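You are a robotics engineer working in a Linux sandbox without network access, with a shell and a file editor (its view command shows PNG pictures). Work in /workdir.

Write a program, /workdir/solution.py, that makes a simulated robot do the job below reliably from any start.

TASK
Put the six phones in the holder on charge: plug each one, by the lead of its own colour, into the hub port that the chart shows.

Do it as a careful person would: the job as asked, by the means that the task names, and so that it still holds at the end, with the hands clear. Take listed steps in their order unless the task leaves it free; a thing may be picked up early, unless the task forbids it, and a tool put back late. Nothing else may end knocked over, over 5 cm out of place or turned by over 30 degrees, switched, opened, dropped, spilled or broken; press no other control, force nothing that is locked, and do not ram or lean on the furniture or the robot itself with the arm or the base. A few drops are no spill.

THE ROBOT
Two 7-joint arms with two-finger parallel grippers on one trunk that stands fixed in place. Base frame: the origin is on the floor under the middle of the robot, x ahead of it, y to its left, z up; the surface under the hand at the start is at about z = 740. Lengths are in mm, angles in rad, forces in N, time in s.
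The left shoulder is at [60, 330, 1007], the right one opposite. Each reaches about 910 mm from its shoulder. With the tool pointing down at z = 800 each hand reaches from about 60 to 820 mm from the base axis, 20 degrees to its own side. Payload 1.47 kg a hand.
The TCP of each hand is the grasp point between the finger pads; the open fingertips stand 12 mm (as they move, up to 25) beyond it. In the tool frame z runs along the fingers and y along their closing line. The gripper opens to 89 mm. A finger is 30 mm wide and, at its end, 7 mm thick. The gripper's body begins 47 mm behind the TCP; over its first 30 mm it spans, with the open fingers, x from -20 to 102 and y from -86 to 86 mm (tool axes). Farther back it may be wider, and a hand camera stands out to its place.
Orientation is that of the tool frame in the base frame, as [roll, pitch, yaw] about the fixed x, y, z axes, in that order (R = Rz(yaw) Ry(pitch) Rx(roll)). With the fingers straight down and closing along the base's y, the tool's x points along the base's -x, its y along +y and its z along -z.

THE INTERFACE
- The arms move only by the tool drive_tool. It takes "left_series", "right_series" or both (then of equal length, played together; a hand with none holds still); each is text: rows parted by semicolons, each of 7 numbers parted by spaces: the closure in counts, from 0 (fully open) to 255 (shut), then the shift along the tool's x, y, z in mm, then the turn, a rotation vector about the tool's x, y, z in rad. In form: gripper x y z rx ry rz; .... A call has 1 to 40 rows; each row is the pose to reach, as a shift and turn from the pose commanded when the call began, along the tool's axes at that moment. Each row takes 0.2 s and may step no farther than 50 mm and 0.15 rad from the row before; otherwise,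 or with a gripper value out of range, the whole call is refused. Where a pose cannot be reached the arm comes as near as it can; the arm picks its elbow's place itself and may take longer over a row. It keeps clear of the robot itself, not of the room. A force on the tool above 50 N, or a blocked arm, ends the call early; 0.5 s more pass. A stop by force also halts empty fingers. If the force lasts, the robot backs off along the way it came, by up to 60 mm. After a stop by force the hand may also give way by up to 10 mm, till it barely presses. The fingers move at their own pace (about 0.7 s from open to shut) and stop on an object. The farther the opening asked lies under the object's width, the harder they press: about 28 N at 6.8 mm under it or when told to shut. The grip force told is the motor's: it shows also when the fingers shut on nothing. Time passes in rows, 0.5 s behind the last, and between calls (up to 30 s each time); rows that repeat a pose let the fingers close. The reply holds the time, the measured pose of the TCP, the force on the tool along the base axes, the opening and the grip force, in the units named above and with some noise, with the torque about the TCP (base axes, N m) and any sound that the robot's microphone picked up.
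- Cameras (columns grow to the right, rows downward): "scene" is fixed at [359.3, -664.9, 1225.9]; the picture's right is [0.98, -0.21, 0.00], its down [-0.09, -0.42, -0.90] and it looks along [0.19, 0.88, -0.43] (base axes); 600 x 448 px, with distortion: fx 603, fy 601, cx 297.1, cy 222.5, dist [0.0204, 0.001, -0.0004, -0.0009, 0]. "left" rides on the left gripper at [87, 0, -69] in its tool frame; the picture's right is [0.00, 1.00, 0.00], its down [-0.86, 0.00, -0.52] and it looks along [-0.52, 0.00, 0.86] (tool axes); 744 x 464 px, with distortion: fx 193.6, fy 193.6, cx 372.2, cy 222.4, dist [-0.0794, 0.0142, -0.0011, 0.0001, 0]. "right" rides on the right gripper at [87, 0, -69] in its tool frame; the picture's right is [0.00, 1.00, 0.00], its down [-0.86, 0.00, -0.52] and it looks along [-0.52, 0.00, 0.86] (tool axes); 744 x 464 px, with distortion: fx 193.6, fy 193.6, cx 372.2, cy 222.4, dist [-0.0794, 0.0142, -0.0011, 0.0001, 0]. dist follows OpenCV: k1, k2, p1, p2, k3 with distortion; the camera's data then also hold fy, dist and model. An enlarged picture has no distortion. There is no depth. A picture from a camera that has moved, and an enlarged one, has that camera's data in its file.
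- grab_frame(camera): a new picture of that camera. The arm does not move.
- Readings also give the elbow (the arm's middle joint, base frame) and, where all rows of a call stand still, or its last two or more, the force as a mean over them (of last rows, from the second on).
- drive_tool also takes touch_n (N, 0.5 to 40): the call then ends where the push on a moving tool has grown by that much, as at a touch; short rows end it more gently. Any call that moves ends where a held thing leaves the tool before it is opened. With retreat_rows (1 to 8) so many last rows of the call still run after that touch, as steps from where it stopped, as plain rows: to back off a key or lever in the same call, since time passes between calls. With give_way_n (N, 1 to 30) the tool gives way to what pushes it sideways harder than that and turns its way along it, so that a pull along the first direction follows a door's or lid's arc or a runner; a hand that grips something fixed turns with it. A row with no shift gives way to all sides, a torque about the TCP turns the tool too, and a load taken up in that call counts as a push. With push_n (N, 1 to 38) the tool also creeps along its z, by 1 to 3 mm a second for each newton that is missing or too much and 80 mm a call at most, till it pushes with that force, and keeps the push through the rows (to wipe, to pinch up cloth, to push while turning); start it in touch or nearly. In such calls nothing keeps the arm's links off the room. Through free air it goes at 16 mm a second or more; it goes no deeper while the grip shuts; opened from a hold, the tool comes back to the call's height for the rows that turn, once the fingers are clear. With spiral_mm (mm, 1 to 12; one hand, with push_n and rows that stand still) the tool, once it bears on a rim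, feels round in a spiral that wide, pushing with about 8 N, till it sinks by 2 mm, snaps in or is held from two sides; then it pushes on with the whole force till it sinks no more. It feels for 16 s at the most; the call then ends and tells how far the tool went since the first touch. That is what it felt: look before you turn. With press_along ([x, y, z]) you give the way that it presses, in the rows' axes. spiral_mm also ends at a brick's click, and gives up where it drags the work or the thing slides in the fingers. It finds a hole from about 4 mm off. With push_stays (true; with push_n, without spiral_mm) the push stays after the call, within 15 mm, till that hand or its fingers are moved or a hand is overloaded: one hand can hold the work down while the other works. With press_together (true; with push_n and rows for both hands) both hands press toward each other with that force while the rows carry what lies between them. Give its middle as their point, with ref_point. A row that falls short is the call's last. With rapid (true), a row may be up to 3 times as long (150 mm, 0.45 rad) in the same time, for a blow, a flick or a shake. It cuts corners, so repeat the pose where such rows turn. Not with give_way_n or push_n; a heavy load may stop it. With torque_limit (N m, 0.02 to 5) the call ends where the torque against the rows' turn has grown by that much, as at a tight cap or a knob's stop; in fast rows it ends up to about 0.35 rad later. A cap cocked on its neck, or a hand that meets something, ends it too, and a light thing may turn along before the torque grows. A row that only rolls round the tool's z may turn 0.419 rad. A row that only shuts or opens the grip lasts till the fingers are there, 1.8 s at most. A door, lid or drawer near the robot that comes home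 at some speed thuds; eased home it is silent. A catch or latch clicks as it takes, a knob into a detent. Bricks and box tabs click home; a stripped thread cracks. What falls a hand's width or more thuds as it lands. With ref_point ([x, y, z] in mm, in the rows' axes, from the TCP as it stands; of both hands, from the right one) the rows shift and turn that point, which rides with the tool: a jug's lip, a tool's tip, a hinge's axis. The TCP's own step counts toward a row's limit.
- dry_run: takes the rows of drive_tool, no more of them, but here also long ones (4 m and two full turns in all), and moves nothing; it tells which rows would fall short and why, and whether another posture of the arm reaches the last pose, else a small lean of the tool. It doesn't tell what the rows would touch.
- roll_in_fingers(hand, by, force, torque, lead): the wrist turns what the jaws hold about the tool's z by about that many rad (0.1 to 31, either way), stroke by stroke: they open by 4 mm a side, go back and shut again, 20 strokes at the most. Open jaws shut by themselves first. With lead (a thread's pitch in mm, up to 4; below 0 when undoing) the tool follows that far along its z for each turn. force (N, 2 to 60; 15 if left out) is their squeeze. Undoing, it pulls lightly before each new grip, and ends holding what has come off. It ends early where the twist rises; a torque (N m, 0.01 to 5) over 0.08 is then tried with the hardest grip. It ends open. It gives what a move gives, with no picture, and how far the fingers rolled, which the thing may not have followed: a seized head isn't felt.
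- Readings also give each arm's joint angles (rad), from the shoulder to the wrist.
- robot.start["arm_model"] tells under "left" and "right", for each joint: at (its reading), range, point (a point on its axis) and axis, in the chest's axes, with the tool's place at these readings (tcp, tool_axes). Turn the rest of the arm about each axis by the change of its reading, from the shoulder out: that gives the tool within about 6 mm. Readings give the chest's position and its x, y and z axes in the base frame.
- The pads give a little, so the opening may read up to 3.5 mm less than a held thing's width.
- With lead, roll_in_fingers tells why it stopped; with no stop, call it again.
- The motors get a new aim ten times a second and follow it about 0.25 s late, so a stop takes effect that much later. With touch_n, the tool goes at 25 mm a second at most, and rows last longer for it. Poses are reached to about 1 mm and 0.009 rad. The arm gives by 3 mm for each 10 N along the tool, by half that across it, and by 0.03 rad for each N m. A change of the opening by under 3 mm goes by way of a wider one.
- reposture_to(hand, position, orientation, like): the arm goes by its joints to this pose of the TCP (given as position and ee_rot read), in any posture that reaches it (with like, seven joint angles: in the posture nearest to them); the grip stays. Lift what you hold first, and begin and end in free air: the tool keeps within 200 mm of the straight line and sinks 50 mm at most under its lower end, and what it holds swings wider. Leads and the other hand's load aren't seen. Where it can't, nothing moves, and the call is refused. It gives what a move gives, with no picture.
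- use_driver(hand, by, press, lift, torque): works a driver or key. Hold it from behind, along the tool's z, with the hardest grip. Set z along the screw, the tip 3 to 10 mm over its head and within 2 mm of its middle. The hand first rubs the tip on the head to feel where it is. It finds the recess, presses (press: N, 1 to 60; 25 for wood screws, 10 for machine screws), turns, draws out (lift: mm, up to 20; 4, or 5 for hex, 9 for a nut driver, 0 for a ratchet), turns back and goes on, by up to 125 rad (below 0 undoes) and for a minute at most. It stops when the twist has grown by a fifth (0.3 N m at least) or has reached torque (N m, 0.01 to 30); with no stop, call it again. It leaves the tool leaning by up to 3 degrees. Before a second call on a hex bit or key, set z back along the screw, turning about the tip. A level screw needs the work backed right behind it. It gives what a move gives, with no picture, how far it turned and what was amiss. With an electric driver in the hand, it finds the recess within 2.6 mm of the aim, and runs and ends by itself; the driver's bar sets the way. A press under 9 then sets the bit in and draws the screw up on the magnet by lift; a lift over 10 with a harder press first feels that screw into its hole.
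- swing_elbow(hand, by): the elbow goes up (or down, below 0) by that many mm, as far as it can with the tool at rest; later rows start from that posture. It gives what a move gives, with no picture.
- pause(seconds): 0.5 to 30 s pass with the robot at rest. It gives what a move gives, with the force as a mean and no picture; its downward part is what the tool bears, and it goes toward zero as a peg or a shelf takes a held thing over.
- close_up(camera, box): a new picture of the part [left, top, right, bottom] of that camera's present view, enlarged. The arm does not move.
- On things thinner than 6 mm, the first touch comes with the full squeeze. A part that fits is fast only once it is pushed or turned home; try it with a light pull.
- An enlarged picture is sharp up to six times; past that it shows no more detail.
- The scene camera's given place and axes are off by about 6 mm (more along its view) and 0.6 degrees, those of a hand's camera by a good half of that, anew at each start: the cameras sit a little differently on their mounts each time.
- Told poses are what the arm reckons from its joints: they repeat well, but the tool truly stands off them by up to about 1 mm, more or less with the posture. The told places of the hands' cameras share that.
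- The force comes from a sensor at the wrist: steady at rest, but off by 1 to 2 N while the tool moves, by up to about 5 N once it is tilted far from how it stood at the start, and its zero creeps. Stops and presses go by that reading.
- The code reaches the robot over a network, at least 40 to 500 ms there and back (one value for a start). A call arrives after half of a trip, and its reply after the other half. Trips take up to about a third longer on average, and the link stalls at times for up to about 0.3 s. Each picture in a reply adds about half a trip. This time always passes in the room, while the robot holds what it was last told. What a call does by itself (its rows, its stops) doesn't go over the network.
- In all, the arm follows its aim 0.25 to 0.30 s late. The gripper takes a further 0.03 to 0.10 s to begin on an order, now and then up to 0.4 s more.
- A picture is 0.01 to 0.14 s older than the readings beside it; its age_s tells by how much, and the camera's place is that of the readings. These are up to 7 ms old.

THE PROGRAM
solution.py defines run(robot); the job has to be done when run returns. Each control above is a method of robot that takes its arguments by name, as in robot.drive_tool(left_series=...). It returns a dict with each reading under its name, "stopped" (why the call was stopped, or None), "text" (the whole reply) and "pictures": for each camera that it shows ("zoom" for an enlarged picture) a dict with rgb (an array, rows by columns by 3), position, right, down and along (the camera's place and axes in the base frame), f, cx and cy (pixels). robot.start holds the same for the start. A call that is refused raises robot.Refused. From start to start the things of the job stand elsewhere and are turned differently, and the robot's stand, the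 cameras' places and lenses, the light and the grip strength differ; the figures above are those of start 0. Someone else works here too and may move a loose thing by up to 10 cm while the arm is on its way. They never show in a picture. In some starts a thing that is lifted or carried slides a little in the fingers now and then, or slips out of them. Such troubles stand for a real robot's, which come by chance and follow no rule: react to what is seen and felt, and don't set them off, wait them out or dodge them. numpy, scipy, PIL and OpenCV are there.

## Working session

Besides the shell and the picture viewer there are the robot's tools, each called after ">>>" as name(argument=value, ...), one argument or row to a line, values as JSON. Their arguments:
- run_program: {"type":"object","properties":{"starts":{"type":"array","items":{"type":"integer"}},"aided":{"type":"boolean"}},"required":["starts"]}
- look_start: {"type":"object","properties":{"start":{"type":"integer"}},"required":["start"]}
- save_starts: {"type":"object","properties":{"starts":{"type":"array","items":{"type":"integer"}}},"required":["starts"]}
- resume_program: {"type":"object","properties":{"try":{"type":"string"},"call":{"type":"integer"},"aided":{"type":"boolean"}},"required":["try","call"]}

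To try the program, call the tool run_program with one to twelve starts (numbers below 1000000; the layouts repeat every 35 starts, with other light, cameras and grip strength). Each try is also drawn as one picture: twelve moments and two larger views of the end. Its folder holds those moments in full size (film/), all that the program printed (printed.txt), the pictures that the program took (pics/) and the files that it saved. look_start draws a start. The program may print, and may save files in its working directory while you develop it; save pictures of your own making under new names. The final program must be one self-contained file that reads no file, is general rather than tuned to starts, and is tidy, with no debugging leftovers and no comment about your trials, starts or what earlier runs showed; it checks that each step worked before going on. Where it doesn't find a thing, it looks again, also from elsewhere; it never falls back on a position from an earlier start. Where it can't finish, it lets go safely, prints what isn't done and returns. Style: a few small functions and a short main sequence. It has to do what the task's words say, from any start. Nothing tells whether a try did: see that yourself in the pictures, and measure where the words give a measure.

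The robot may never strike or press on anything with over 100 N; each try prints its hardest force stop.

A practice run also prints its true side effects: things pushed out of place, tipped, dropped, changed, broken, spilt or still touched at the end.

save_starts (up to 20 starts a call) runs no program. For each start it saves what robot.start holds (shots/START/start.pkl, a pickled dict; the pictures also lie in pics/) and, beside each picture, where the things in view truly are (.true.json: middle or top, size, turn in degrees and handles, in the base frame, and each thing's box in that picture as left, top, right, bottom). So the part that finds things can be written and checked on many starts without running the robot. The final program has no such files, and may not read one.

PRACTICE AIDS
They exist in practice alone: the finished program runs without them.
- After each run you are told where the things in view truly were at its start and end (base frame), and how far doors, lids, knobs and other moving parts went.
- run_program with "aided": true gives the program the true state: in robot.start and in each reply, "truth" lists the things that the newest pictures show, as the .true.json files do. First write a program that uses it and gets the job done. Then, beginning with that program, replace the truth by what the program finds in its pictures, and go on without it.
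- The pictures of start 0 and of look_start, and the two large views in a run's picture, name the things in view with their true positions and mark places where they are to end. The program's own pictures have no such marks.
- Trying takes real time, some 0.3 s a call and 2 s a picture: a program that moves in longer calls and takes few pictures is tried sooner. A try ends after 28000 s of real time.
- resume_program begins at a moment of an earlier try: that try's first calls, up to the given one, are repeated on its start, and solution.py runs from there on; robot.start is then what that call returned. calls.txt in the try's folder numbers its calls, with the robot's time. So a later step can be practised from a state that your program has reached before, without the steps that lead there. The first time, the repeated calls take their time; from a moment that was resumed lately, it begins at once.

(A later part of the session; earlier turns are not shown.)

```bash
cd /workdir; cat lg.py; grep -hE '^(pair|=====.*hand_over|SETBACK|near|NOTRAVEL)' runs/020_start26/log.txt | cut -c1-220 | head -60
```

```text
"""compact log: python3 lg.py 018_start14 from_call [nsections]"""
import sys,re
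L=open(f'/workdir/runs/{sys.argv[1]}/log.txt').read().split('===== ')
i=next(i for i,p in enumerate(L) if re.match(rf'.* call {sys.argv[2]}\n',p))
for p in L[i:i+int(sys.argv[3]) if len(sys.argv)>3 else i+1]:
    for l in p.split('\n'):
        if l.startswith('REFUSED'): l='REFUSED'
        l=re.sub(r' rt=\d+','',l); l=re.sub(r'err=(\[.*?\])? (\[.*?\])? F',lambda m:('err='+m[1]+' ' if m[1] and max(abs(float(x)) for x in m[1][1:-1].split())>2 else '')+'F',l)
        if 'q' not in sys.argv: l=re.sub(r' q=\[.*?\]( \[.*?\])?','',l)
        l=re.sub(r"'press_along': \[.*?\]",'',l); l=re.sub(r'\[ +','[',l); l=re.sub(' +',' ',l).replace(' {}','')
        if l.strip(): print(l[:200])
===== yellow hand_over 0 80.4 call 45
NOTRAVEL left [347.9   86.2  903.33] [ 0.24 -0.25  0.94 -0.06 -0.97 -0.24  0.97  0.   -0.25] 0
pair (array([ 26.1, -11.6, -15.8]), array([-0.34, -0.05, -0.48]), np.float64(0.83), 'TRUE [471.0, -39.0, 825.0] yaw 95.0 tilt 29 z [801.0, 849.0] err [-0.8  0.1  1.5]')
NOTRAVEL left [421.08 -47.88 833.32] [ 0.26  0.1   0.96 -0.42 -0.88  0.2   0.87 -0.46 -0.19] 1
pair (array([ 1.9, -5.2,  0. ]), array([-0.36, -0.06, -0.47]), np.float64(0.78), 'TRUE [447.0, -32.0, 842.0] yaw 97.0 tilt 28 z [817.0, 866.0] err [-0.7 -0.4  0.4]')
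NOTRAVEL left [397.33 -42.19 849.68] [ 0.27  0.11  0.96 -0.41 -0.89  0.22  0.87 -0.45 -0.2 ] 1
pair (array([ 1.6, -5.2,  0.2]), array([-0.36, -0.06, -0.47]), np.float64(0.83), 'TRUE [447.0, -32.0, 842.0] yaw 97.0 tilt 28 z [817.0, 866.0] err [-1.1 -0.3  0.6]')
NOTRAVEL left [396.9  -42.11 849.68] [ 0.27  0.11  0.96 -0.41 -0.89  0.22  0.87 -0.45 -0.19] 1
SETBACK its plug hangs out of reach
===== yellow hand_over 0 140.2 call 87
pair (array([ 16.3, -12.1, -15.1]), array([-0.34, -0.09, -0.48]), np.float64(0.87), 'TRUE [462.0, -39.0, 826.0] yaw 95.0 tilt 29 z [802.0, 850.0] err [-1.1 -0.5  1.2]')
NOTRAVEL left [412.02 -48.66 835.69] [ 0.29  0.08  0.95 -0.42 -0.88  0.21  0.86 -0.46 -0.22] 1
pair (array([ 9.2, -5.9, -0.9]), array([-0.37, -0.05, -0.46]), np.float64(0.81), 'TRUE [455.0, -33.0, 840.0] yaw 96.0 tilt 27 z [816.0, 864.0] err [-1.6 -0.   1.5]')
NOTRAVEL left [404.51 -43.09 848.5 ] [ 0.27  0.12  0.96 -0.4  -0.89  0.22  0.88 -0.44 -0.19] 1
pair (array([0.5, 0.6, 0.3]), array([-0.36, -0.06, -0.46]), np.float64(0.8), 'TRUE [446.0, -26.0, 841.0] yaw 96.0 tilt 27 z [817.0, 865.0] err [-1.2 -0.5  1.7]')
NOTRAVEL left [395.81 -36.11 849.89] [ 0.27  0.11  0.96 -0.4  -0.89  0.22  0.88 -0.44 -0.2 ] 1
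SETBACK its plug hangs out of reach
NOTRAVEL right [ 398.93  129.11 1174.86] [ 0.    1.   -0.    0.97 -0.   -0.24 -0.24  0.   -0.97] 0
===== yellow hand_over 0 239.1 call 151
NOTRAVEL left [347.9   86.2  903.33] [ 0.24 -0.25  0.94 -0.06 -0.97 -0.24  0.97  0.   -0.25] 0
pair (array([ 19. , -17.2, -15.2]), array([-0.33, -0.09, -0.47]), np.float64(0.88), 'TRUE [464.0, -44.0, 827.0] yaw 94.0 tilt 28 z [803.0, 851.0] err [-0.4 -0.4  0.1]')
NOTRAVEL left [414.72 -53.03 836.04] [ 0.29  0.07  0.95 -0.42 -0.89  0.2   0.86 -0.46 -0.23] 1
pair (array([16.6, -9.9, -2.7]), array([-0.36, -0.05, -0.45]), np.float64(0.64), 'TRUE [459.0, -35.0, 840.0] yaw 95.0 tilt 26 z [816.0, 865.0] err [ 1.8 -1.9 -0.3]')
NOTRAVEL left [411.83 -46.6  846.65] [ 0.27  0.11  0.96 -0.4  -0.89  0.22  0.88 -0.44 -0.19] 1
pair (array([4.8, 0. , 2.8]), array([-0.35, -0.02, -0.43]), np.float64(0.55), 'TRUE [443.0, -21.0, 844.0] yaw 95.0 tilt 26 z [819.0, 868.0] err [ 5.6 -5.6  1.4]')
NOTRAVEL left [399.31 -35.42 851.48] [ 0.24  0.11  0.96 -0.38 -0.91  0.2   0.9  -0.41 -0.17] 1
SETBACK its plug hangs out of reach
===== yellow hand_over 0 299.2 call 192
pair (array([ 18.5, -11.2, -15.1]), array([-0.32, -0.09, -0.49]), np.float64(0.84), 'TRUE [463.0, -38.0, 826.0] yaw 93.0 tilt 29 z [802.0, 851.0] err [ 0.1 -0.7  1.1]')
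NOTRAVEL left [414.06 -46.83 835.8 ] [ 0.29  0.06  0.96 -0.44 -0.88  0.19  0.85 -0.47 -0.23] 1
pair (array([ 23.1, -14.9,  -2.3]), array([-0.29, -0.08, -0.47]), np.float64(0.54), 'TRUE [456.0, -34.0, 840.0] yaw 96.0 tilt 27 z [816.0, 865.0] err [11.5 -8.2 -0. ]')
NOTRAVEL left [418.35 -49.09 848.97] [ 0.28  0.04  0.96 -0.43 -0.89  0.16  0.86 -0.45 -0.23] 1
pair (array([-14.1,   9.3,   1.5]), array([-0.33, -0.06, -0.47]), np.float64(0.87), 'TRUE [431.0, -17.0, 843.0] yaw 95.0 tilt 27 z [819.0, 867.0] err [-0.9 -0.9  0.9]')
NOTRAVEL left [380.96 -26.32 851.43] [ 0.27  0.08  0.96 -0.42 -0.89  0.19  0.87 -0.45 -0.2 ] 1
SETBACK its plug hangs out of reach
NOTRAVEL right [ 398.93  129.11 1174.86] [ 0.    1.   -0.    0.97 -0.   -0.24 -0.24  0.   -0.97] 0
===== yellow hand_over 0 399.7 call 254
NOTRAVEL left [347.9   86.2  903.33] [ 0.24 -0.25  0.94 -0.06 -0.97 -0.24  0.97  0.   -0.25] 0
pair (array([ 17.8, -15.2, -13.7]), array([-0.28, -0.07, -0.47]), np.float64(0.86), 'TRUE [463.0, -42.0, 827.0] yaw 91.0 tilt 28 z [803.0, 852.0] err [-1.1 -0.4  1.6]')
NOTRAVEL left [412.55 -48.33 836.99] [ 0.26  0.03  0.96 -0.43 -0.89  0.14  0.86 -0.45 -0.22] 1
pair (array([ 20.2, -14.2,  -1. ]), array([-0.27, -0.06, -0.47]), np.float64(0.86), 'TRUE [464.0, -41.0, 841.0] yaw 91.0 tilt 28 z [817.0, 865.0] err [ 0.2 -0.5  0.3]')
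NOTRAVEL left [414.76 -47.14 849.45] [ 0.25  0.03  0.97 -0.44 -0.89  0.14  0.86 -0.46 -0.21] 1
pair (array([-13.8,  14.2,   0.1]), array([-0.29, -0.05, -0.47]), np.float64(0.77), 'TRUE [431.0, -13.0, 841.0] yaw 92.0 tilt 27 z [817.0, 865.0] err [-0.8 -0.1  1.4]')
NOTRAVEL left [380.7  -19.38 849.94] [ 0.25  0.04  0.97 -0.43 -0.89  0.15  0.87 -0.46 -0.2 ] 1
SETBACK its plug hangs out of reach
===== yellow hand_over 0 460.9 call 295
pair (array([ 16.2,  -9.6, -15. ]), array([-0.27, -0.07, -0.48]), np.float64(0.88), 'TRUE [461.0, -37.0, 826.0] yaw 91.0 tilt 29 z [802.0, 850.0] err [-0.6 -0.1  1.2]')
NOTRAVEL left [411.03 -42.85 835.78] [ 0.26  0.02  0.96 -0.45 -0.88  0.14  0.85 -0.47 -0.22] 1
pair (array([ 20.5, -13. ,  -1.9]), array([-0.24, -0.09, -0.49]), np.float64(0.59), 'TRUE [456.0, -34.0, 841.0] yaw 93.0 tilt 27 z [817.0, 865.0] err [ 8.8 -6.5 -0.7]')
NOTRAVEL left [415.54 -45.09 849.92] [ 0.27 -0.01  0.96 -0.46 -0.88  0.12  0.85 -0.47 -0.24] 1
pair (array([-10.6,   6.5,   1.3]), array([-0.3 , -0.06, -0.47]), np.float64(0.88), 'TRUE [434.0, -20.0, 843.0] yaw 93.0 tilt 27 z [819.0, 867.0] err [-0.5 -0.7  0.6]')
NOTRAVEL left [384.15 -27.65 851.26] [ 0.26  0.05  0.96 -0.43 -0.89  0.16  0.87 -0.46 -0.21] 1
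SETBACK its plug hangs out of reach
NOTRAVEL right [ 398.93  129.11 1174.86] [ 0.    1.   -0.    0.97 -0.   -0.24 -0.24  0.   -0.97] 0
===== yellow hand_over 0 570.3 call 364
NOTRAVEL left [347.9   86.2  903.33] [ 0.24 -0.25  0.94 -0.06 -0.97 -0.24  0.97  0.   -0.25] 0
pair (array([ 15.3, -15.7, -10.6]), array([-0.35, -0.09, -0.46]), np.float64(0.85), 'TRUE [460.0, -42.0, 831.0] yaw 95.0 tilt 27 z [807.0, 855.0] err [-0.1 -0.9  0.8]')
NOTRAVEL left [411.13 -52.44 840.31] [ 0.29  0.09  0.95 -0.41 -0.89  0.21  0.86 -0.45 -0.22] 1
pair (array([ 6.8, -0.1, -1.1]), array([-0.34, -0.07, -0.46]), np.float64(0.86), 'TRUE [452.0, -27.0, 841.0] yaw 96.0 tilt 27 z [817.0, 865.0] err [-0.9 -0.3  0.3]')
NOTRAVEL left [402.13 -36.22 849.18] [ 0.28  0.09  0.96 -0.41 -0.89  0.2   0.87 -0.45 -0.21] 1
```

```bash
cd /workdir; for s in 0 14 3 12 1 9 7; do echo "## $s"; grep -hE '^(pair|=====.*hand_over|SETBACK|near)' runs/020_start$s/log.txt | cut -c1-90 | sed 's/array//g; s/np.float64//g; s/  */ /g' | tr '\n' '|' | sed 's/=====/\n/g'; echo; done
```

```text
## 0

 yellow hand_over 0 77.9 call 47|pair (([ 28.2, -1. , -20.9]), ([-0.21, 0.03, -0.34]), (0.77), 'TRUE |near 0.25 [-0.16 0.01 -0.35] 0.72 TRUE [523.0, -25.0, 819.0] yaw 86.0 tilt 20 z [795.0, 8|
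 green hand_over 0 179.0 call 113|pair (([ 27.4, 10.6, -33. ]), ([0.06, 0.05, 0.01]), (0.83), 'TRUE [52|near 0.25 [0.07 0.04 0.01] 0.7 TRUE [521.0, 291.0, 810.0] yaw 113.0 tilt 2 z [786.0, 833.0|SETBACK something lies close beside it|
 white hand_over 0 339.5 call 212|pair (([ 52.6, 6.6, -35.1]), ([0.55, 0.08, 0.02]), (0.7), 'TRUE [545|pair (([8.8, 3.4, 0.7]), ([0.56, 0.1 , 0. ]), (0.78), 'TRUE [502.0, -|pair (([8.3, 3.8, 1.1]), ([0.56, 0.12, 0. ]), (0.8), 'TRUE [502.0, -1|SETBACK its plug hangs out of reach|
 white hand_over 0 396.0 call 255|pair (([ 51.6, 8.7, -34.5]), ([0.53, 0.09, 0.02]), (0.8), 'TRUE [545|pair (([ 9.9, 1.1, -0.5]), ([0.55, 0.09, 0. ]), (0.7), 'TRUE [504.0,|pair (([ 9.8, 1.1, -0.5]), ([0.54, 0.1 , 0. ]), (0.74), 'TRUE [504.0|SETBACK its plug hangs out of reach|
 white hand_over 0 486.9 call 321|pair (([ 24. , -42.3, -19.6]), ([1.47, 0.09, 0.07]), (0.83), 'TRUE [51|pair (([ 43.4, 26.1, -20.8]), ([-0.22, 0.1 , -0.01]), (0.76), 'TRUE |near 0.25 [-0.16 0.12 -0.01] 0.67 TRUE [536.0, 7.0, 822.0] yaw 85.0 tilt 6 z [799.0, 845.|SETBACK something lies close beside it|
 blue hand_over 0 703.8 call 446|pair (([ 36.9, -0.4, -34.2]), ([-0.46, 0.23, -0.12]), (0.84), 'TRUE |pair (([ 6.9, 5. , -2.2]), ([-0.4 , 0.24, -0.13]), (0.81), 'TRUE [49|pair (([ 6. , 4.3, -1.3]), ([-0.42, 0.25, -0.13]), (0.82), 'TRUE [49|SETBACK its plug hangs out of reach|
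 blue hand_over 0 753.1 call 481|pair (([ 32.8, 2.1, -35.2]), ([-0.45, 0.23, -0.13]), (0.85), 'TRUE |pair (([10.9, 2.4, -0.7]), ([-0.41, 0.25, -0.13]), (0.79), 'TRUE [50|pair (([11.5, 2.9, -1.2]), ([-0.41, 0.25, -0.12]), (0.8), 'TRUE [503|SETBACK its plug hangs out of reach|
 blue hand_over 0 843.5 call 542|pair (([ 39.6, 3.5, -34.1]), ([-0.02, 0.25, -0.08]), (0.82), 'TRUE |pair (([ 7.7, -3. , 0.9]), ([-0.03, 0.28, -0.07]), (0.83), 'TRUE [49|near 0.4 [-0.02 0.28 -0.07] 0.72 TRUE [499.0, 275.0, 843.0] yaw 118.0 tilt 16 z [819.0, 8|
## 14

 yellow hand_over 0 86.1 call 50|pair (([ 28.9, -4.6, -15.7]), ([-0.36, -0.04, -0.51]), (0.88), 'TRUE |near 0.25 [-0.36 -0.07 -0.52] 0.72 TRUE [374.0, -81.0, 825.0] yaw 97.0 tilt 30 z [801.0, 8|
 green hand_over 0 190.1 call 120|pair (([ 29.1, 40.3, -14.8]), ([ 0.94, -0.31, 0.55]), (0.76), 'TRUE |pair (([ 23.2, -39.8, -14.4]), ([-0.05, 0.06, -0.66]), (0.82), 'TRUE |near 0.25 [ 0.01 0.05 -0.65] 0.69 TRUE [370.0, 182.0, 826.0] yaw -68.0 tilt 38 z [803.0, |SETBACK something lies close beside it|
 white hand_over 0 379.8 call 238|pair (([ 14.6, 5.8, -20.4]), ([0.7 , 0.15, 0.04]), (0.79), 'TRUE [35|pair (([ 15.1, 6.2, -21.1]), ([0.03, 0.16, 0. ]), (0.82), 'TRUE [35|near 0.25 [ 0.02 0.2 -0. ] 0.65 TRUE [358.0, -62.0, 822.0] yaw 74.0 tilt 10 z [798.0, 8|
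 blue hand_over 0 508.7 call 319|pair (([ 21.7, 17.4, -35.5]), ([-0.05, 0.04, -0.04]), (0.86), 'TRUE |near 0.25 [-0.08 0.03 -0.04] 0.67 TRUE [366.0, 247.0, 807.0] yaw 114.0 tilt 3 z [784.0, 8|
## 3
SETBACK something lies close beside it|SETBACK something lies close beside it|
 yellow hand_over 0 212.5 call 115|pair (([35.6, 12.3, 0.1]), ([ 0.73, -0.36, 0.48]), (0.86), 'TRUE [53|pair (([23.5, 32.7, -3.1]), ([-0.04, -0.14, 0.56]), (0.88), 'TRUE [52|pair (([1.4, 6.2, 0.4]), ([-0.03, -0.14, 0.54]), (0.89), 'TRUE [499.0|near 0.25 [-0.01 -0.13 0.55] 0.81 TRUE [499.0, -109.0, 841.0] yaw -101.0 tilt 32 z [817.0|
 green hand_over 0 437.4 call 240|pair (([ 29. , 10.7, -35.4]), ([-0.23, 0.19, -0.01]), (0.81), 'TRUE |near 0.25 [-0.22 0.18 -0.02] 0.77 TRUE [521.0, 190.0, 807.0] yaw 119.0 tilt 10 z [784.0, |
## 12

 yellow hand_over 0 108.1 call 64|pair (([ 16.8, 7.8, -20.7]), ([ 0.75, -0.02, 0.17]), (0.84), 'TRUE |pair (([ 14.9, 14.5, -21. ]), ([0.01, 0.06, 0.17]), (0.8), 'TRUE [462|near 0.25 [0.02 0.04 0.18] 0.82 TRUE [462.0, -53.0, 822.0] yaw 75.0 tilt 11 z [798.0, 846.|SETBACK something lies close beside it|
 green hand_over 0 294.1 call 184|pair (([ 35.1, 3.1, -28.7]), ([-1.51, 0.08, -0.45]), (0.83), 'TRUE |pair (([ 12.2, -28.1, -29.4]), ([-0.08, 0.34, -0.33]), (0.74), 'TRUE |pair (([ 1.2, -8.4, -0.5]), ([-0.12, 0.35, -0.3 ]), (0.77), 'TRUE [44|near 0.25 [-0.11 0.34 -0.31] 0.63 TRUE [443.0, 216.0, 842.0] yaw 119.0 tilt 26 z [817.0, |
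## 1

 yellow hand_over 0 133.2 call 72|pair (([ 29. , -22.2, -15.3]), ([-0.17, -0.01, -0.21]), (0.87), 'TRUE |near 0.25 [-0.18 0.02 -0.22] 0.76 TRUE [521.0, -143.0, 828.0] yaw 87.0 tilt 12 z [804.0, |
 green hand_over 0 292.7 call 163|pair (([ 18.8, -6. , -30.5]), ([-0.24, 0.05, 0.33]), (0.87), 'TRUE |near 0.25 [-0.24 0.03 0.33] 0.76 TRUE [511.0, 178.0, 812.0] yaw -60.0 tilt 20 z [787.0, |
## 9

 yellow hand_over 0 80.2 call 45|pair (([ 16.7, -0.6, -27.1]), ([0.03, 0.02, 0. ]), (0.82), 'TRUE [46|near 0.25 [ 0.02 0.02 -0. ] 0.6 TRUE [460.0, -71.0, 816.0] yaw 74.0 tilt 0 z [793.0, 839|SETBACK its plug has turned in the fingers|SETBACK it lies out of sight or out of reach|SETBACK it lies out of sight or out of reach|
 yellow hand_over 0 242.8 call 138|pair (([ 21.4, -14.3, -20.2]), ([-0.15, 0.21, 0.26]), (0.83), 'TRUE |near 0.25 [-0.16 0.23 0.26] 0.77 TRUE [462.0, -80.0, 823.0] yaw 83.0 tilt 20 z [798.0, 8|SETBACK something lies close beside it|
 green hand_over 0 443.4 call 258|pair (([ 24.3, 5.6, -32.7]), ([-0.26, 0.19, -0.02]), (0.85), 'TRUE |near 0.25 [-0.27 0.2 -0.02] 0.77 TRUE [466.0, 234.0, 811.0] yaw 127.0 tilt 11 z [787.0, |SETBACK its plug has turned in the fingers|SETBACK it lies out of sight or out of reach|SETBACK it lies out of sight or out of reach|SETBACK it lies out of sight or out of reach|SETBACK it lies out of sight or out of reach|SETBACK it lies out of sight or out of reach|SETBACK it lies out of sight or out of reach|
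 yellow hand_over 0 715.7 call 412|pair (([ 27.8, -19.7, -15.7]), ([-0.26, 0.38, 0.3 ]), (0.83), 'TRUE |near 0.25 [-0.28 0.39 0.3 ] 0.75 TRUE [467.0, -85.0, 826.0] yaw 87.0 tilt 28 z [802.0, 8|SETBACK it lies out of sight or out of reach|SETBACK it lies out of sight or out of reach|SETBACK it lies out of sight or out of reach|SETBACK it lies out of sight or out of reach|SETBACK it lies out of sight or out of reach|SETBACK it lies out of sight or out of reach|SETBACK it lies out of sight or out of reach|SETBACK it lies out of sight or out of reach|SETBACK it lies out of sight or out of reach|SETBACK it lies out of sight or out of reach|SETBACK it lies out of sight or out of reach|SETBACK it lies out of sight or out of reach|SETBACK it lies out of sight or out of reach|SETBACK it lies out of sight or out of reach|
## 7

 yellow hand_over 0 119.7 call 68|pair (([ 14.3, -18.3, -15.3]), ([-0.92, -0.04, -0.45]), (0.87), 'TRUE |pair (([ 2.8, 28.4, -17.2]), ([-0.13, -0.1 , 0.43]), (0.87), 'TRUE |near 0.25 [-0.14 -0.1 0.43] 0.72 TRUE [500.0, -85.0, 824.0] yaw -95.0 tilt 26 z [799.0, |SETBACK its plug has turned in the fingers|SETBACK it lies out of sight or out of reach|SETBACK it does not lie where it seemed to|
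 green hand_over 0 399.5 call 227|pair (([ 31.6, 37.1, -22.5]), ([ 0.87, -0.14, 0.38]), (0.85), 'TRUE |pair (([ 12.4, -46.6, -23.1]), ([ 0.11, 0.04, -0.4 ]), (0.75), 'TRUE |near 0.25 [ 0.1 0.01 -0.42] 0.71 TRUE [508.0, 128.0, 819.0] yaw -78.0 tilt 24 z [795.0, |SETBACK its plug has turned in the fingers|SETBACK it lies out of sight or out of reach|SETBACK it lies out of sight or out of reach|SETBACK it lies out of sight or out of reach|SETBACK it lies out of sight or out of reach|SETBACK it lies out of sight or out of reach|SETBACK it lies out of sight or out of reach|SETBACK it lies out of sight or out of reach|
 white hand_over 0 689.6 call 404|pair (([ 38.6, 2.2, -34.5]), ([0.46, 0.05, 0.02]), (0.87), 'TRUE [53|pair (([ 7.1, 4.6, -2. ]), ([ 0.46, 0.05, -0.01]), (0.87), 'TRUE [50|near 0.4 [ 0.48 0. -0.02] 0.64 TRUE [500.0, -113.0, 841.0] yaw 48.0 tilt 2 z [818.0, 86|SETBACK its plug has turned in the fingers|SETBACK it lies out of sight or out of reach|SETBACK it lies out of sight or out of reach|
 white hand_over 0 893.4 call 528|pair (([ 34.6, 16.1, -20.2]), ([-0.35, 0.22, 0.19]), (0.87), 'TRUE |near 0.25 [-0.35 0.2 0.19] 0.52 TRUE [526.0, -100.0, 822.0] yaw 95.0 tilt 16 z [797.0, |
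 yellow hand_over 0 1007.2 call 604|pair (([ 25.2, -1.7, -14.9]), ([0.49, 0.09, 0.43]), (0.88), 'TRUE [52|pair (([ 8.9, 3.1, -0.4]), ([0.51, 0.11, 0.41]), (0.86), 'TRUE [504.0|pair (([-0.8, 2. , -0.2]), ([0.52, 0.12, 0.4 ]), (0.87), 'TRUE [495.0|SETBACK its plug hangs out of reach|
 yellow hand_over 0 1059.3 call 642|pair (([ 22.7, 2.5, -14.7]), ([0.5 , 0.09, 0.42]), (0.82), 'TRUE [51|pair (([24.9, 2.6, 0.3]), ([0.43, 0.08, 0.42]), (0.6), 'TRUE [510.0,|pair (([-14.6, -2.1, 0.3]), ([0.53, 0.12, 0.4 ]), (0.86), 'TRUE [48|SETBACK its plug hangs out of reach|
 yellow hand_over 0 1141.2 call 698|pair (([ 24.8, -1.7, -13.1]), ([0.48, 0.1 , 0.42]), (0.87), 'TRUE [52|pair (([7.9, 2.6, 0.8]), ([0.49, 0.12, 0.4 ]), (0.87), 'TRUE [503.0, -|pair (([8. , 2.4, 0.5]), ([0.48, 0.12, 0.4 ]), (0.85), 'TRUE [503.0, -|SETBACK its plug hangs out of reach|
 yellow hand_over 0 1188.2 call 734|pair (([ 24.1, 2. , -12.8]), ([0.48, 0.09, 0.41]), (0.87), 'TRUE [52|pair (([25.6, 1.7, -0.3]), ([0.48, 0.1 , 0.41]), (0.86), 'TRUE [521.0|pair (([-15.8, -2.1, -0.8]), ([0.5 , 0.12, 0.4 ]), (0.86), 'TRUE [47|SETBACK its plug hangs out of reach|
 yellow hand_over 0 1277.2 call 796|pair (([ 24.9, -0.9, -12.6]), ([0.41, 0.11, 0.42]), (0.86), 'TRUE [52|pair (([ 5.6, 1.6, -1.3]), ([0.41, 0.13, 0.4 ]), (0.87), 'TRUE [500.0|pair (([ 4.5, 2.3, -0.3]), ([0.43, 0.13, 0.4 ]), (0.87), 'TRUE [500.0|SETBACK its plug hangs out of reach|
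 yellow hand_over 0 1324.6 call 832|pair (([ 24.1, 1. , -12.1]), ([0.44, 0.11, 0.41]), (0.88), 'TRUE [52|pair (([ 7.7, 0.4, -1.7]), ([0.43, 0.12, 0.4 ]), (0.88), 'TRUE [502.0|pair (([-0.8, 0. , 0.1]), ([0.45, 0.13, 0.4 ]), (0.86), 'TRUE [494.0|SETBACK its plug hangs out of reach|
 yellow hand_over 0 1409.0 call 895|pair (([ 24.1, -1.9, -10.9]), ([0.4 , 0.12, 0.42]), (0.88), 'TRUE [51|pair (([ 7.1, 2. , -1.9]), ([0.41, 0.13, 0.4 ]), (0.87), 'TRUE [502.0|pair (([-2.1, 0.2, -0.1]), ([0.42, 0.12, 0.4 ]), (0.88), 'TRUE [493.0|SETBACK its plug hangs out of reach|SETBACK it lies out of sight or out of reach|SETBACK it lies out of sight or out of reach|SETBACK it lies out of sight or out of reach|SETBACK it lies out of sight or out of reach|SETBACK it lies out of sight or out of reach|SETBACK it lies out of sight or out of reach|SETBACK it lies out of sight or out of reach|SETBACK it lies out of sight or out of reach|SETBACK it lies out of sight or out of reach|SETBACK it lies out of sight or out of reach|SETBACK it lies out of sight or out of reach|SETBACK it lies out of sight or out of reach|SETBACK it lies out of sight or out of reach|SETBACK it lies out of sight or out of reach|
```

```bash
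cd /workdir; python3 lg.py 020_start26 45 1 q | head -50; grep -m3 REFUSED runs/020_start26/log.txt; grep -n "eposture" runs/020_start26/calls.txt | head -0; ls runs/020_start26 | head -20; sed -n 50,62p runs/020_start26/calls.txt | cut -c1-400
```

```text
yellow hand_over 0 80.4 call 45
 repo r t=82.1 p=[588.2 35.4 1079.6] F=[-0.5 -0.3 -0.2] w=13.3 q=[0.77 0.29 -0.01 1.53 -0.63 1.04 -1.88] [0.02 -0. -0.02 -0. 0. -0. 0. ] 
 move r t=85.4 p=[587.5 37.3 1240.1] F=[0.2 0.3 -0.7] w=13.3 q=[0.79 0.46 0.02 0.84 -0.56 1.51 -2.14] 
 move r t=88.8 p=[502. -36.6 1239.1] F=[-0.4 0.1 -0.6] w=13.3 q=[0.78 -0.04 0.04 1.5 -0.56 1.37 -2.05] 
 move l t=90.1 p=[353.5 439.6 1034.5] F=[0.4 0.2 0.4] w=49.9 q=[-0.41 -0.74 0. 2.52 0.09 1.18 -0.44] 
NOTRAVEL left [347.9 86.2 903.33] [0.24 -0.25 0.94 -0.06 -0.97 -0.24 0.97 0. -0.25] 0
 repo l t=93.0 p=[372.9 322.9 956.1] F=[-0.4 1.5 -0.2] w=49.9 q=[0.88 -0.34 -0.36 2.48 -0.74 1.47 -0.98] [0.04 -0. -0.03 -0. -0. 0.01 0. ] 
 repo l t=95.3 p=[411.4 197.2 888.1] F=[-1.7 2.5 2.3] w=49.9 q=[2.12 0.48 -0.98 2.79 -1.61 1.26 -1.51] [0.05 0.03 -0.05 0. 0.01 -0.04 0. ] 
 repo l t=96.9 p=[403.2 127.1 878.9] F=[-1.2 1.9 2.5] w=49.9 q=[2.6 0.95 -1.36 2.86 -2.16 0.69 -1.78] [-0. 0. 0.01 -0. 0.01 0. 0. ] 
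 repo l t=98.5 p=[347.9 86.5 903.3] F=[-0.6 1.8 2.1] w=49.9 q=[2.92 1.29 -1.52 2.74 -2.77 0.07 -2.03] [-0. -0.01 -0.01 -0. 0.01 -0. -0.01] 
hang 100.5 0.00182
 move l t=102.9 p=[327.5 8.3 903.6] F=[-1.1 1.8 2.1] w=49.9 q=[2.85 1.36 -1.59 2.54 -2.36 -0.11 -2.48] 
pair (array([26.1, -11.6, -15.8]), array([-0.34, -0.05, -0.48]), np.float64(0.83), 'TRUE [471.0, -39.0, 825.0] yaw 95.0 tilt 29 z [801.0, 849.0] err [-0.8 0.1 1.5]')
REFUSED
REFUSED
REFUSED
REFUSED
 move l t=105.3 p=[327.6 8.4 903.6] err=[-7.9 19.2 -0.4] F=[-1.1 1.7 2. ] w=49.9 q=[2.85 1.36 -1.59 2.54 -2.36 -0.11 -2.48] 
NOTRAVEL left [421.08 -47.88 833.32] [0.26 0.1 0.96 -0.42 -0.88 0.2 0.87 -0.46 -0.19] 1
 repo r t=106.5 p=[502.2 -36.7 1255.5] F=[-0.1 -0.2 -0.7] w=12.7 q=[0.78 -0.02 0.04 1.43 -0.56 1.41 -2.07] [0.08 -0. -0.07 0. -0. -0. 0. ] 
 move r t=108.0 p=[501.3 -36.9 1255.6] F=[-0.3 -0.1 -0.9] w=12.7 q=[0.78 -0.02 0.04 1.44 -0.56 1.41 -2.07] 
 move r t=111.1 p=[476.4 -23.7 1255.4] F=[-0.1 -0.2 -0.6] w=12.7 q=[0.8 -0.05 0.08 1.46 -0.57 1.44 -2.03] 
 move l t=112.1 p=[327.6 8.3 903.6] F=[-0.8 1.6 2.2] w=49.9 q=[2.85 1.36 -1.59 2.54 -2.36 -0.11 -2.48] 
 repo l t=113.7 p=[347.9 86.3 903.2] F=[-1. 1.7 2. ] w=49.9 q=[2.91 1.29 -1.52 2.74 -2.77 0.07 -2.02] [-0. -0. -0. 0. 0.02 -0. -0.02] 
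hang 115.7 0.00238
hang 117.7 0.0
 move l t=120.2 p=[328.2 8.6 903.3] F=[-1.1 1.4 2.3] w=49.9 q=[2.85 1.36 -1.58 2.53 -2.39 -0.11 -2.43] 
pair (array([1.9, -5.2, 0. ]), array([-0.36, -0.06, -0.47]), np.float64(0.78), 'TRUE [447.0, -32.0, 842.0] yaw 97.0 tilt 28 z [817.0, 866.0] err [-0.7 -0.4 0.4]')
REFUSED
REFUSED
REFUSED
REFUSED
 move l t=122.5 p=[328.1 8.8 903.3] err=[-5.9 17.5 -0. ] F=[-1. 1.6 2.2] w=49.9 q=[2.85 1.36 -1.58 2.54 -2.39 -0.11 -2.43] 
NOTRAVEL left [397.33 -42.19 849.68] [0.27 0.11 0.96 -0.41 -0.89 0.22 0.87 -0.45 -0.2 ] 1
 repo r t=123.7 p=[476.6 -23.8 1255.4] F=[-0.2 0. -0.5] w=12.7 q=[0.8 -0.04 0.08 1.46 -0.58 1.45 -2.02] [0.1 0. -0.09 -0. -0.01 0. 0. ] 
 move r t=125.0 p=[476.7 -23.9 1255.4] F=[-0.2 0. -0.5] w=12.7 q=[0.8 -0.04 0.08 1.46 -0.58 1.45 -2.02] 
 move r t=127.9 p=[474.2 -19.8 1256. ] F=[0. -0.2 -0.4] w=12.7 q=[0.81 -0.04 0.09 1.44 -0.58 1.46 -2.01] 
 move l t=128.9 p=[328.2 8.9 903.3] F=[-0.9 1.8 2.1] w=49.9 q=[2.85 1.36 -1.58 2.54 -2.39 -0.11 -2.43] 
 repo l t=130.4 p=[348.2 86.7 903.2] F=[-0.9 1.4 2.1] w=49.9 q=[2.92 1.29 -1.52 2.74 -2.77 0.07 -2.03] [-0. -0. -0. -0. 0.01 -0. -0.01] 
hang 132.4 0.00287
hang 134.5 0.0
 move l t=136.8 p=[327.8 8.7 903. ] F=[-0.9 1.8 2.3] w=49.9 q=[2.85 1.36 -1.58 2.54 -2.35 -0.11 -2.48] 
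pair (array([1.6, -5.2, 0.2]), array([-0.36, -0.06, -0.47]), np.float64(0.83), 'TRUE [447.0, -32.0, 842.0] yaw 97.0 tilt 28 z [817.0, 866.0] err [-1.1 -0.3 0.6]')
REFUSED
REFUSED
REFUSED
REFUSED
 move l t=139.2 p=[327.9 8.8 903.2] err=[-5.3 17.5 0.8] F=[-0.9 1.5 2.3] w=49.9 q=[2.85 1.36 -1.59 2.54 -2.35 -0.11 -2.48] 
NOTRAVEL left [396.9 -42.11 849.68] [0.27 0.11 0.96 -0.41 -0.89 0.22 0.87 -0.45 -0.19] 1
SETBACK its plug hangs out of reach
REFUSED 3 left [ 2.85  1.36 -1.59  2.54 -2.36 -0.11 -2.48] [ 2.15  1.78 -1.45  1.6  -2.76 -0.73 -2.1 ] [ 0.78 -0.04  0.04  1.51 -0.57  1.36 -2.04]
REFUSED 2 left [ 2.85  1.36 -1.59  2.54 -2.36 -0.11 -2.48] [ 2.5   1.57 -1.52  2.07 -2.56 -0.42 -2.29] [ 0.78 -0.04  0.04  1.51 -0.57  1.36 -2.04]
REFUSED 1 left [ 2.85  1.36 -1.59  2.54 -2.36 -0.11 -2.48] [ 2.68  1.46 -1.55  2.31 -2.46 -0.26 -2.38] [ 0.78 -0.04  0.04  1.51 -0.57  1.36 -2.04]
001_search_yellow.pkl
002_close_yellow.pkl
003_hang_yellow.pkl
004_hang_yellow.pkl
005_hang_yellow.pkl
006_hang_yellow.pkl
007_hang_yellow.pkl
008_hang_yellow.pkl
009_scene.pkl
010_hang_yellow.pkl
011_hang_yellow.pkl
012_hang_yellow.pkl
013_hang_yellow.pkl
014_hang_yellow.pkl
015_hang_yellow.pkl
016_scene.pkl
017_scene.pkl
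018_search_yellow.pkl
019_search_yellow.pkl
020_close_yellow.pkl
50 93.0 s reposture_to
51 95.3 s reposture_to
52 96.9 s reposture_to
53 98.5 s reposture_to
54 98.7 s close_up
55 100.5 s pause
56 100.7 s close_up
57 102.9 s drive_tool
58 103.1 s close_up
59 105.3 s drive_tool
60 106.5 s reposture_to
61 108.0 s drive_tool
62 111.1 s drive_tool
```

```bash
cd /workdir; export PYTHONPATH=$PYTHONPATH:/workdir:/workdir/tmp; cat tmp/v.py tmp/sc.py; python3 lg.py 020_start26 684 1 q | cut -c1-170; ls runs/020_start26 | grep -E 'hang_white|scene' | tr '\n' ' '
```

```text
from dv import *
look(sys.argv[1],int(sys.argv[2]),float(sys.argv[3]),int(sys.argv[4]) if len(sys.argv)>4 else None)
"""scene dumps: python3 tmp/sc.py 018_start9 nc scale [from to step]"""
from dv import *
fs=sorted(glob.glob(f'/workdir/runs/{sys.argv[1]}/*_scene.pkl')); a=[int(x) for x in sys.argv[4:]]
if a: fs=[f for f in fs if a[0]<=int(os.path.basename(f)[:3])<=a[1]][::a[2] if len(a)>2 else 1]
montage([load(f).rgb[40:400,130:560] for f in fs],int(sys.argv[2]),float(sys.argv[3]),[os.path.basename(f)[:3] for f in fs]); print(len(fs))
white hand_over 0 1103.6 call 684
 repo r t=1107.1 p=[532.8 -110.2 965.2] F=[-0.8 -0.1 -0.9] w=9.9 q=[0.08 0.05 0.7 2.34 1.53 -0.46 -0.24] [-0.02 0.01 0.02 -0.01 0.02 -0.01 -0.02] 
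REFUSED
 repo r t=1108.5 p=[542.4 -104.9 984.7] F=[-0.1 0. -1. ] w=9.9 q=[0.05 -0.05 0.64 2.42 1.24 -0.28 -0.42] [0.07 0. -0.07 -0.01 0.03 -0. -0.03] 
 repo r t=1110.6 p=[533.5 -105. 991. ] F=[-0.7 0. -1. ] w=9.9 q=[0.12 -0.14 0.5 2.47 1.08 -0.09 -0.72] [0.04 -0. -0.04 0.01 -0.05 -0.01 0.04] 
 repo r t=1113.2 p=[520.9 -104.5 1020.3] F=[-0.6 -0.2 -1. ] w=9.9 q=[0.27 -0.26 0.2 2.45 0.44 0.26 -1.08] [-0.01 0. 0.01 -0. 0.01 -0. -0.02] 
 repo r t=1114.8 p=[505.9 -111.6 1049.2] F=[-0.7 0. -0.6] w=9.9 q=[0.44 -0.3 0.03 2.32 -0.1 0.59 -1.52] [-0. -0. -0. 0. -0. -0. 0.] 
 repo r t=1116.4 p=[502.3 -120.8 1079.8] F=[-0.6 -0.1 -0.8] w=9.9 q=[0.68 -0.28 -0.06 2.2 -0.66 0.89 -1.94] [0.02 0. -0.02 -0. -0. 0.01 0. ] 
 move r t=1119.7 p=[501.6 -120.9 1239.3] F=[-0.8 0. -1.1] w=9.9 q=[0.69 -0.24 -0.03 1.72 -0.53 1.27 -2.16] 
 move r t=1123.1 p=[502.1 -35.6 1240.6] F=[-0.6 -0.1 -0.9] w=9.9 q=[0.74 -0.04 0.08 1.5 -0.56 1.37 -2.05] 
 move l t=1124.8 p=[353.4 438.6 1034.6] F=[0. 0.2 0. ] w=49.9 q=[-0. -0.78 -0.3 2.52 -0.18 1.19 -0.19] 
NOTRAVEL left [347.9 86.2 903.33] [0.24 -0.25 0.94 -0.06 -0.97 -0.24 0.97 0. -0.25] 0
 repo l t=1127.0 p=[368. 380.5 986.6] F=[-0.4 0.4 -0.6] w=49.9 q=[0.54 -0.49 -0.35 2.43 -0.55 1.42 -0.5 ] [-0.01 -0. 0.01 0. 0. -0.01 -0. ] 
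 repo l t=1128.6 p=[378.4 322.7 948.5] F=[-1.1 1.6 -0.1] w=49.9 q=[1.1 -0.22 -0.46 2.5 -0.89 1.56 -0.82] [0.05 -0.01 -0.04 -0. -0.01 0.01 0.01] 
 repo l t=1130.8 p=[408.5 197. 898.3] F=[-2.2 2.5 2.5] w=49.9 q=[2.23 0.56 -1.05 2.85 -1.68 1.24 -1.43] [0.03 0.04 -0.02 -0. 0.01 -0.04 0.01] 
 repo l t=1132.4 p=[399.3 128.3 883.9] F=[-1.8 1.9 2.4] w=49.9 q=[2.64 0.99 -1.37 2.88 -2.2 0.67 -1.74] [-0. 0. 0.01 -0. 0.01 0. 0. ] 
 repo l t=1134.0 p=[348.2 86.1 903.5] F=[-1.4 1.5 2.4] w=49.9 q=[2.91 1.29 -1.52 2.74 -2.77 0.07 -2.03] [-0. -0.01 -0.01 0. 0.01 0. -0.02] 
hang 1136.0 0.00578
hang 1138.1 0.00775
hang 1140.0 0.0
 move l t=1142.4 p=[327.6 9. 903.3] F=[-1. 1.7 2.2] w=49.9 q=[2.85 1.37 -1.58 2.54 -2.35 -0.11 -2.48] 
pair (array([48.6, 12.7, -22.7]), array([-1.38, -0.01, -0.13]), np.float64(0.87), 'TRUE [493.0, -9.0, 821.0] yaw 155.0 tilt 7 z [797.0, 845.0] err [0.3 -0.7 0.1]')
REFUSED
 repo r t=1147.2 p=[494.1 -42.7 1202.4] F=[-0.6 -0.2 -1.1] w=9.9 q=[0.62 -0.02 -0.04 1.47 0.01 1.4 -0.04] [-0.06 0. 0.06 -0. 0. 0. 0. ] 
 repo r t=1151.1 p=[502.4 -35.5 1240.1] F=[-0.6 -0.4 -0.6] w=9.9 q=[0.39 0.01 -0.05 1.44 0.59 1.44 1.96] [-0.01 -0. 0. 0. 0. -0. 0. ] 
 move r t=1152.6 p=[502.2 -35.9 1239.4] F=[-0.7 -0.4 -0.8] w=9.9 q=[0.39 0.01 -0.05 1.44 0.59 1.44 1.96] 
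 move r t=1156.0 p=[447.4 39.3 1240.7] F=[-0.5 -0.4 -1.1] w=9.9 q=[0.48 -0.07 0.07 1.54 0.54 1.3 2.13] 
 move l t=1156.9 p=[327.6 8.8 903.3] F=[-1.5 1.8 2.2] w=49.9 q=[2.85 1.37 -1.58 2.54 -2.35 -0.11 -2.48] 
 repo l t=1158.5 p=[348.2 86.7 903.4] F=[-1. 1.6 2.3] w=49.9 q=[2.91 1.28 -1.53 2.74 -2.74 0.07 -2.07] [-0. 0. 0.01 -0. -0.02 -0. 0.03] 
hang 1160.5 0.01532
hang 1162.5 0.0
 move l t=1164.9 p=[327.9 8.6 903.3] F=[-1.2 1.5 2.1] w=49.9 q=[2.85 1.36 -1.59 2.54 -2.35 -0.11 -2.48] 
pair None
SETBACK no plug hangs from it
 move l t=1166.4 p=[327.5 8.8 914.9] F=[-1.2 1.7 2.2] w=49.9 q=[2.86 1.34 -1.62 2.54 -2.38 -0.12 -2.49] 
009_scene.pkl 016_scene.pkl 017_scene.pkl 027_scene.pkl 034_scene.pkl 035_scene.pkl 045_scene.pkl 052_scene.pkl 053_scene.pkl 063_scene.pkl 075_scene.pkl 078_hang_white.pkl 079_hang_white.pkl 080_hang_white.pkl 081_hang_white.pkl 082_hang_white.pkl 083_hang_white.pkl 084_scene.pkl 085_hang_white.pkl 086_hang_white.pkl 087_hang_white.pkl 088_hang_white.pkl 089_hang_white.pkl 090_hang_white.pkl 091_scene.pkl 092_scene.pkl 099_scene.pkl 106_scene.pkl 110_hang_white.pkl 111_hang_white.pkl 112_hang_white.pkl 113_hang_white.pkl 114_scene.pkl 115_hang_white.pkl 116_hang_white.pkl 117_hang_white.pkl 118_hang_white.pkl 119_scene.pkl 120_scene.pkl 127_hang_white.pkl 128_hang_white.pkl 129_hang_white.pkl 130_hang_white.pkl 131_scene.pkl 132_hang_white.pkl 133_hang_white.pkl 134_hang_white.pkl 135_hang_white.pkl 150_scene.pkl 157_scene.pkl 166_scene.pkl 178_scene.pkl 182_hang_white.pkl 183_hang_white.pkl 184_hang_white.pkl 185_hang_white.pkl 186_scene.pkl 187_hang_white.pkl 188_hang_white.pkl 189_hang_white.pkl 190_hang_white.pkl 191_scene.pkl 192_scene.pkl 199_hang_white.pkl 200_hang_white.pkl 201_hang_white.pkl 202_hang_white.pkl 210_scene.pkl 
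```

```bash
cd /workdir; export PYTHONPATH=$PYTHONPATH:/workdir:/workdir/tmp; python3 tmp/v.py "020_start26/11[0-3]_hang* 020_start26/129_hang* 020_start26/130_hang*" 2 0.8
```

```text
(no output)
```

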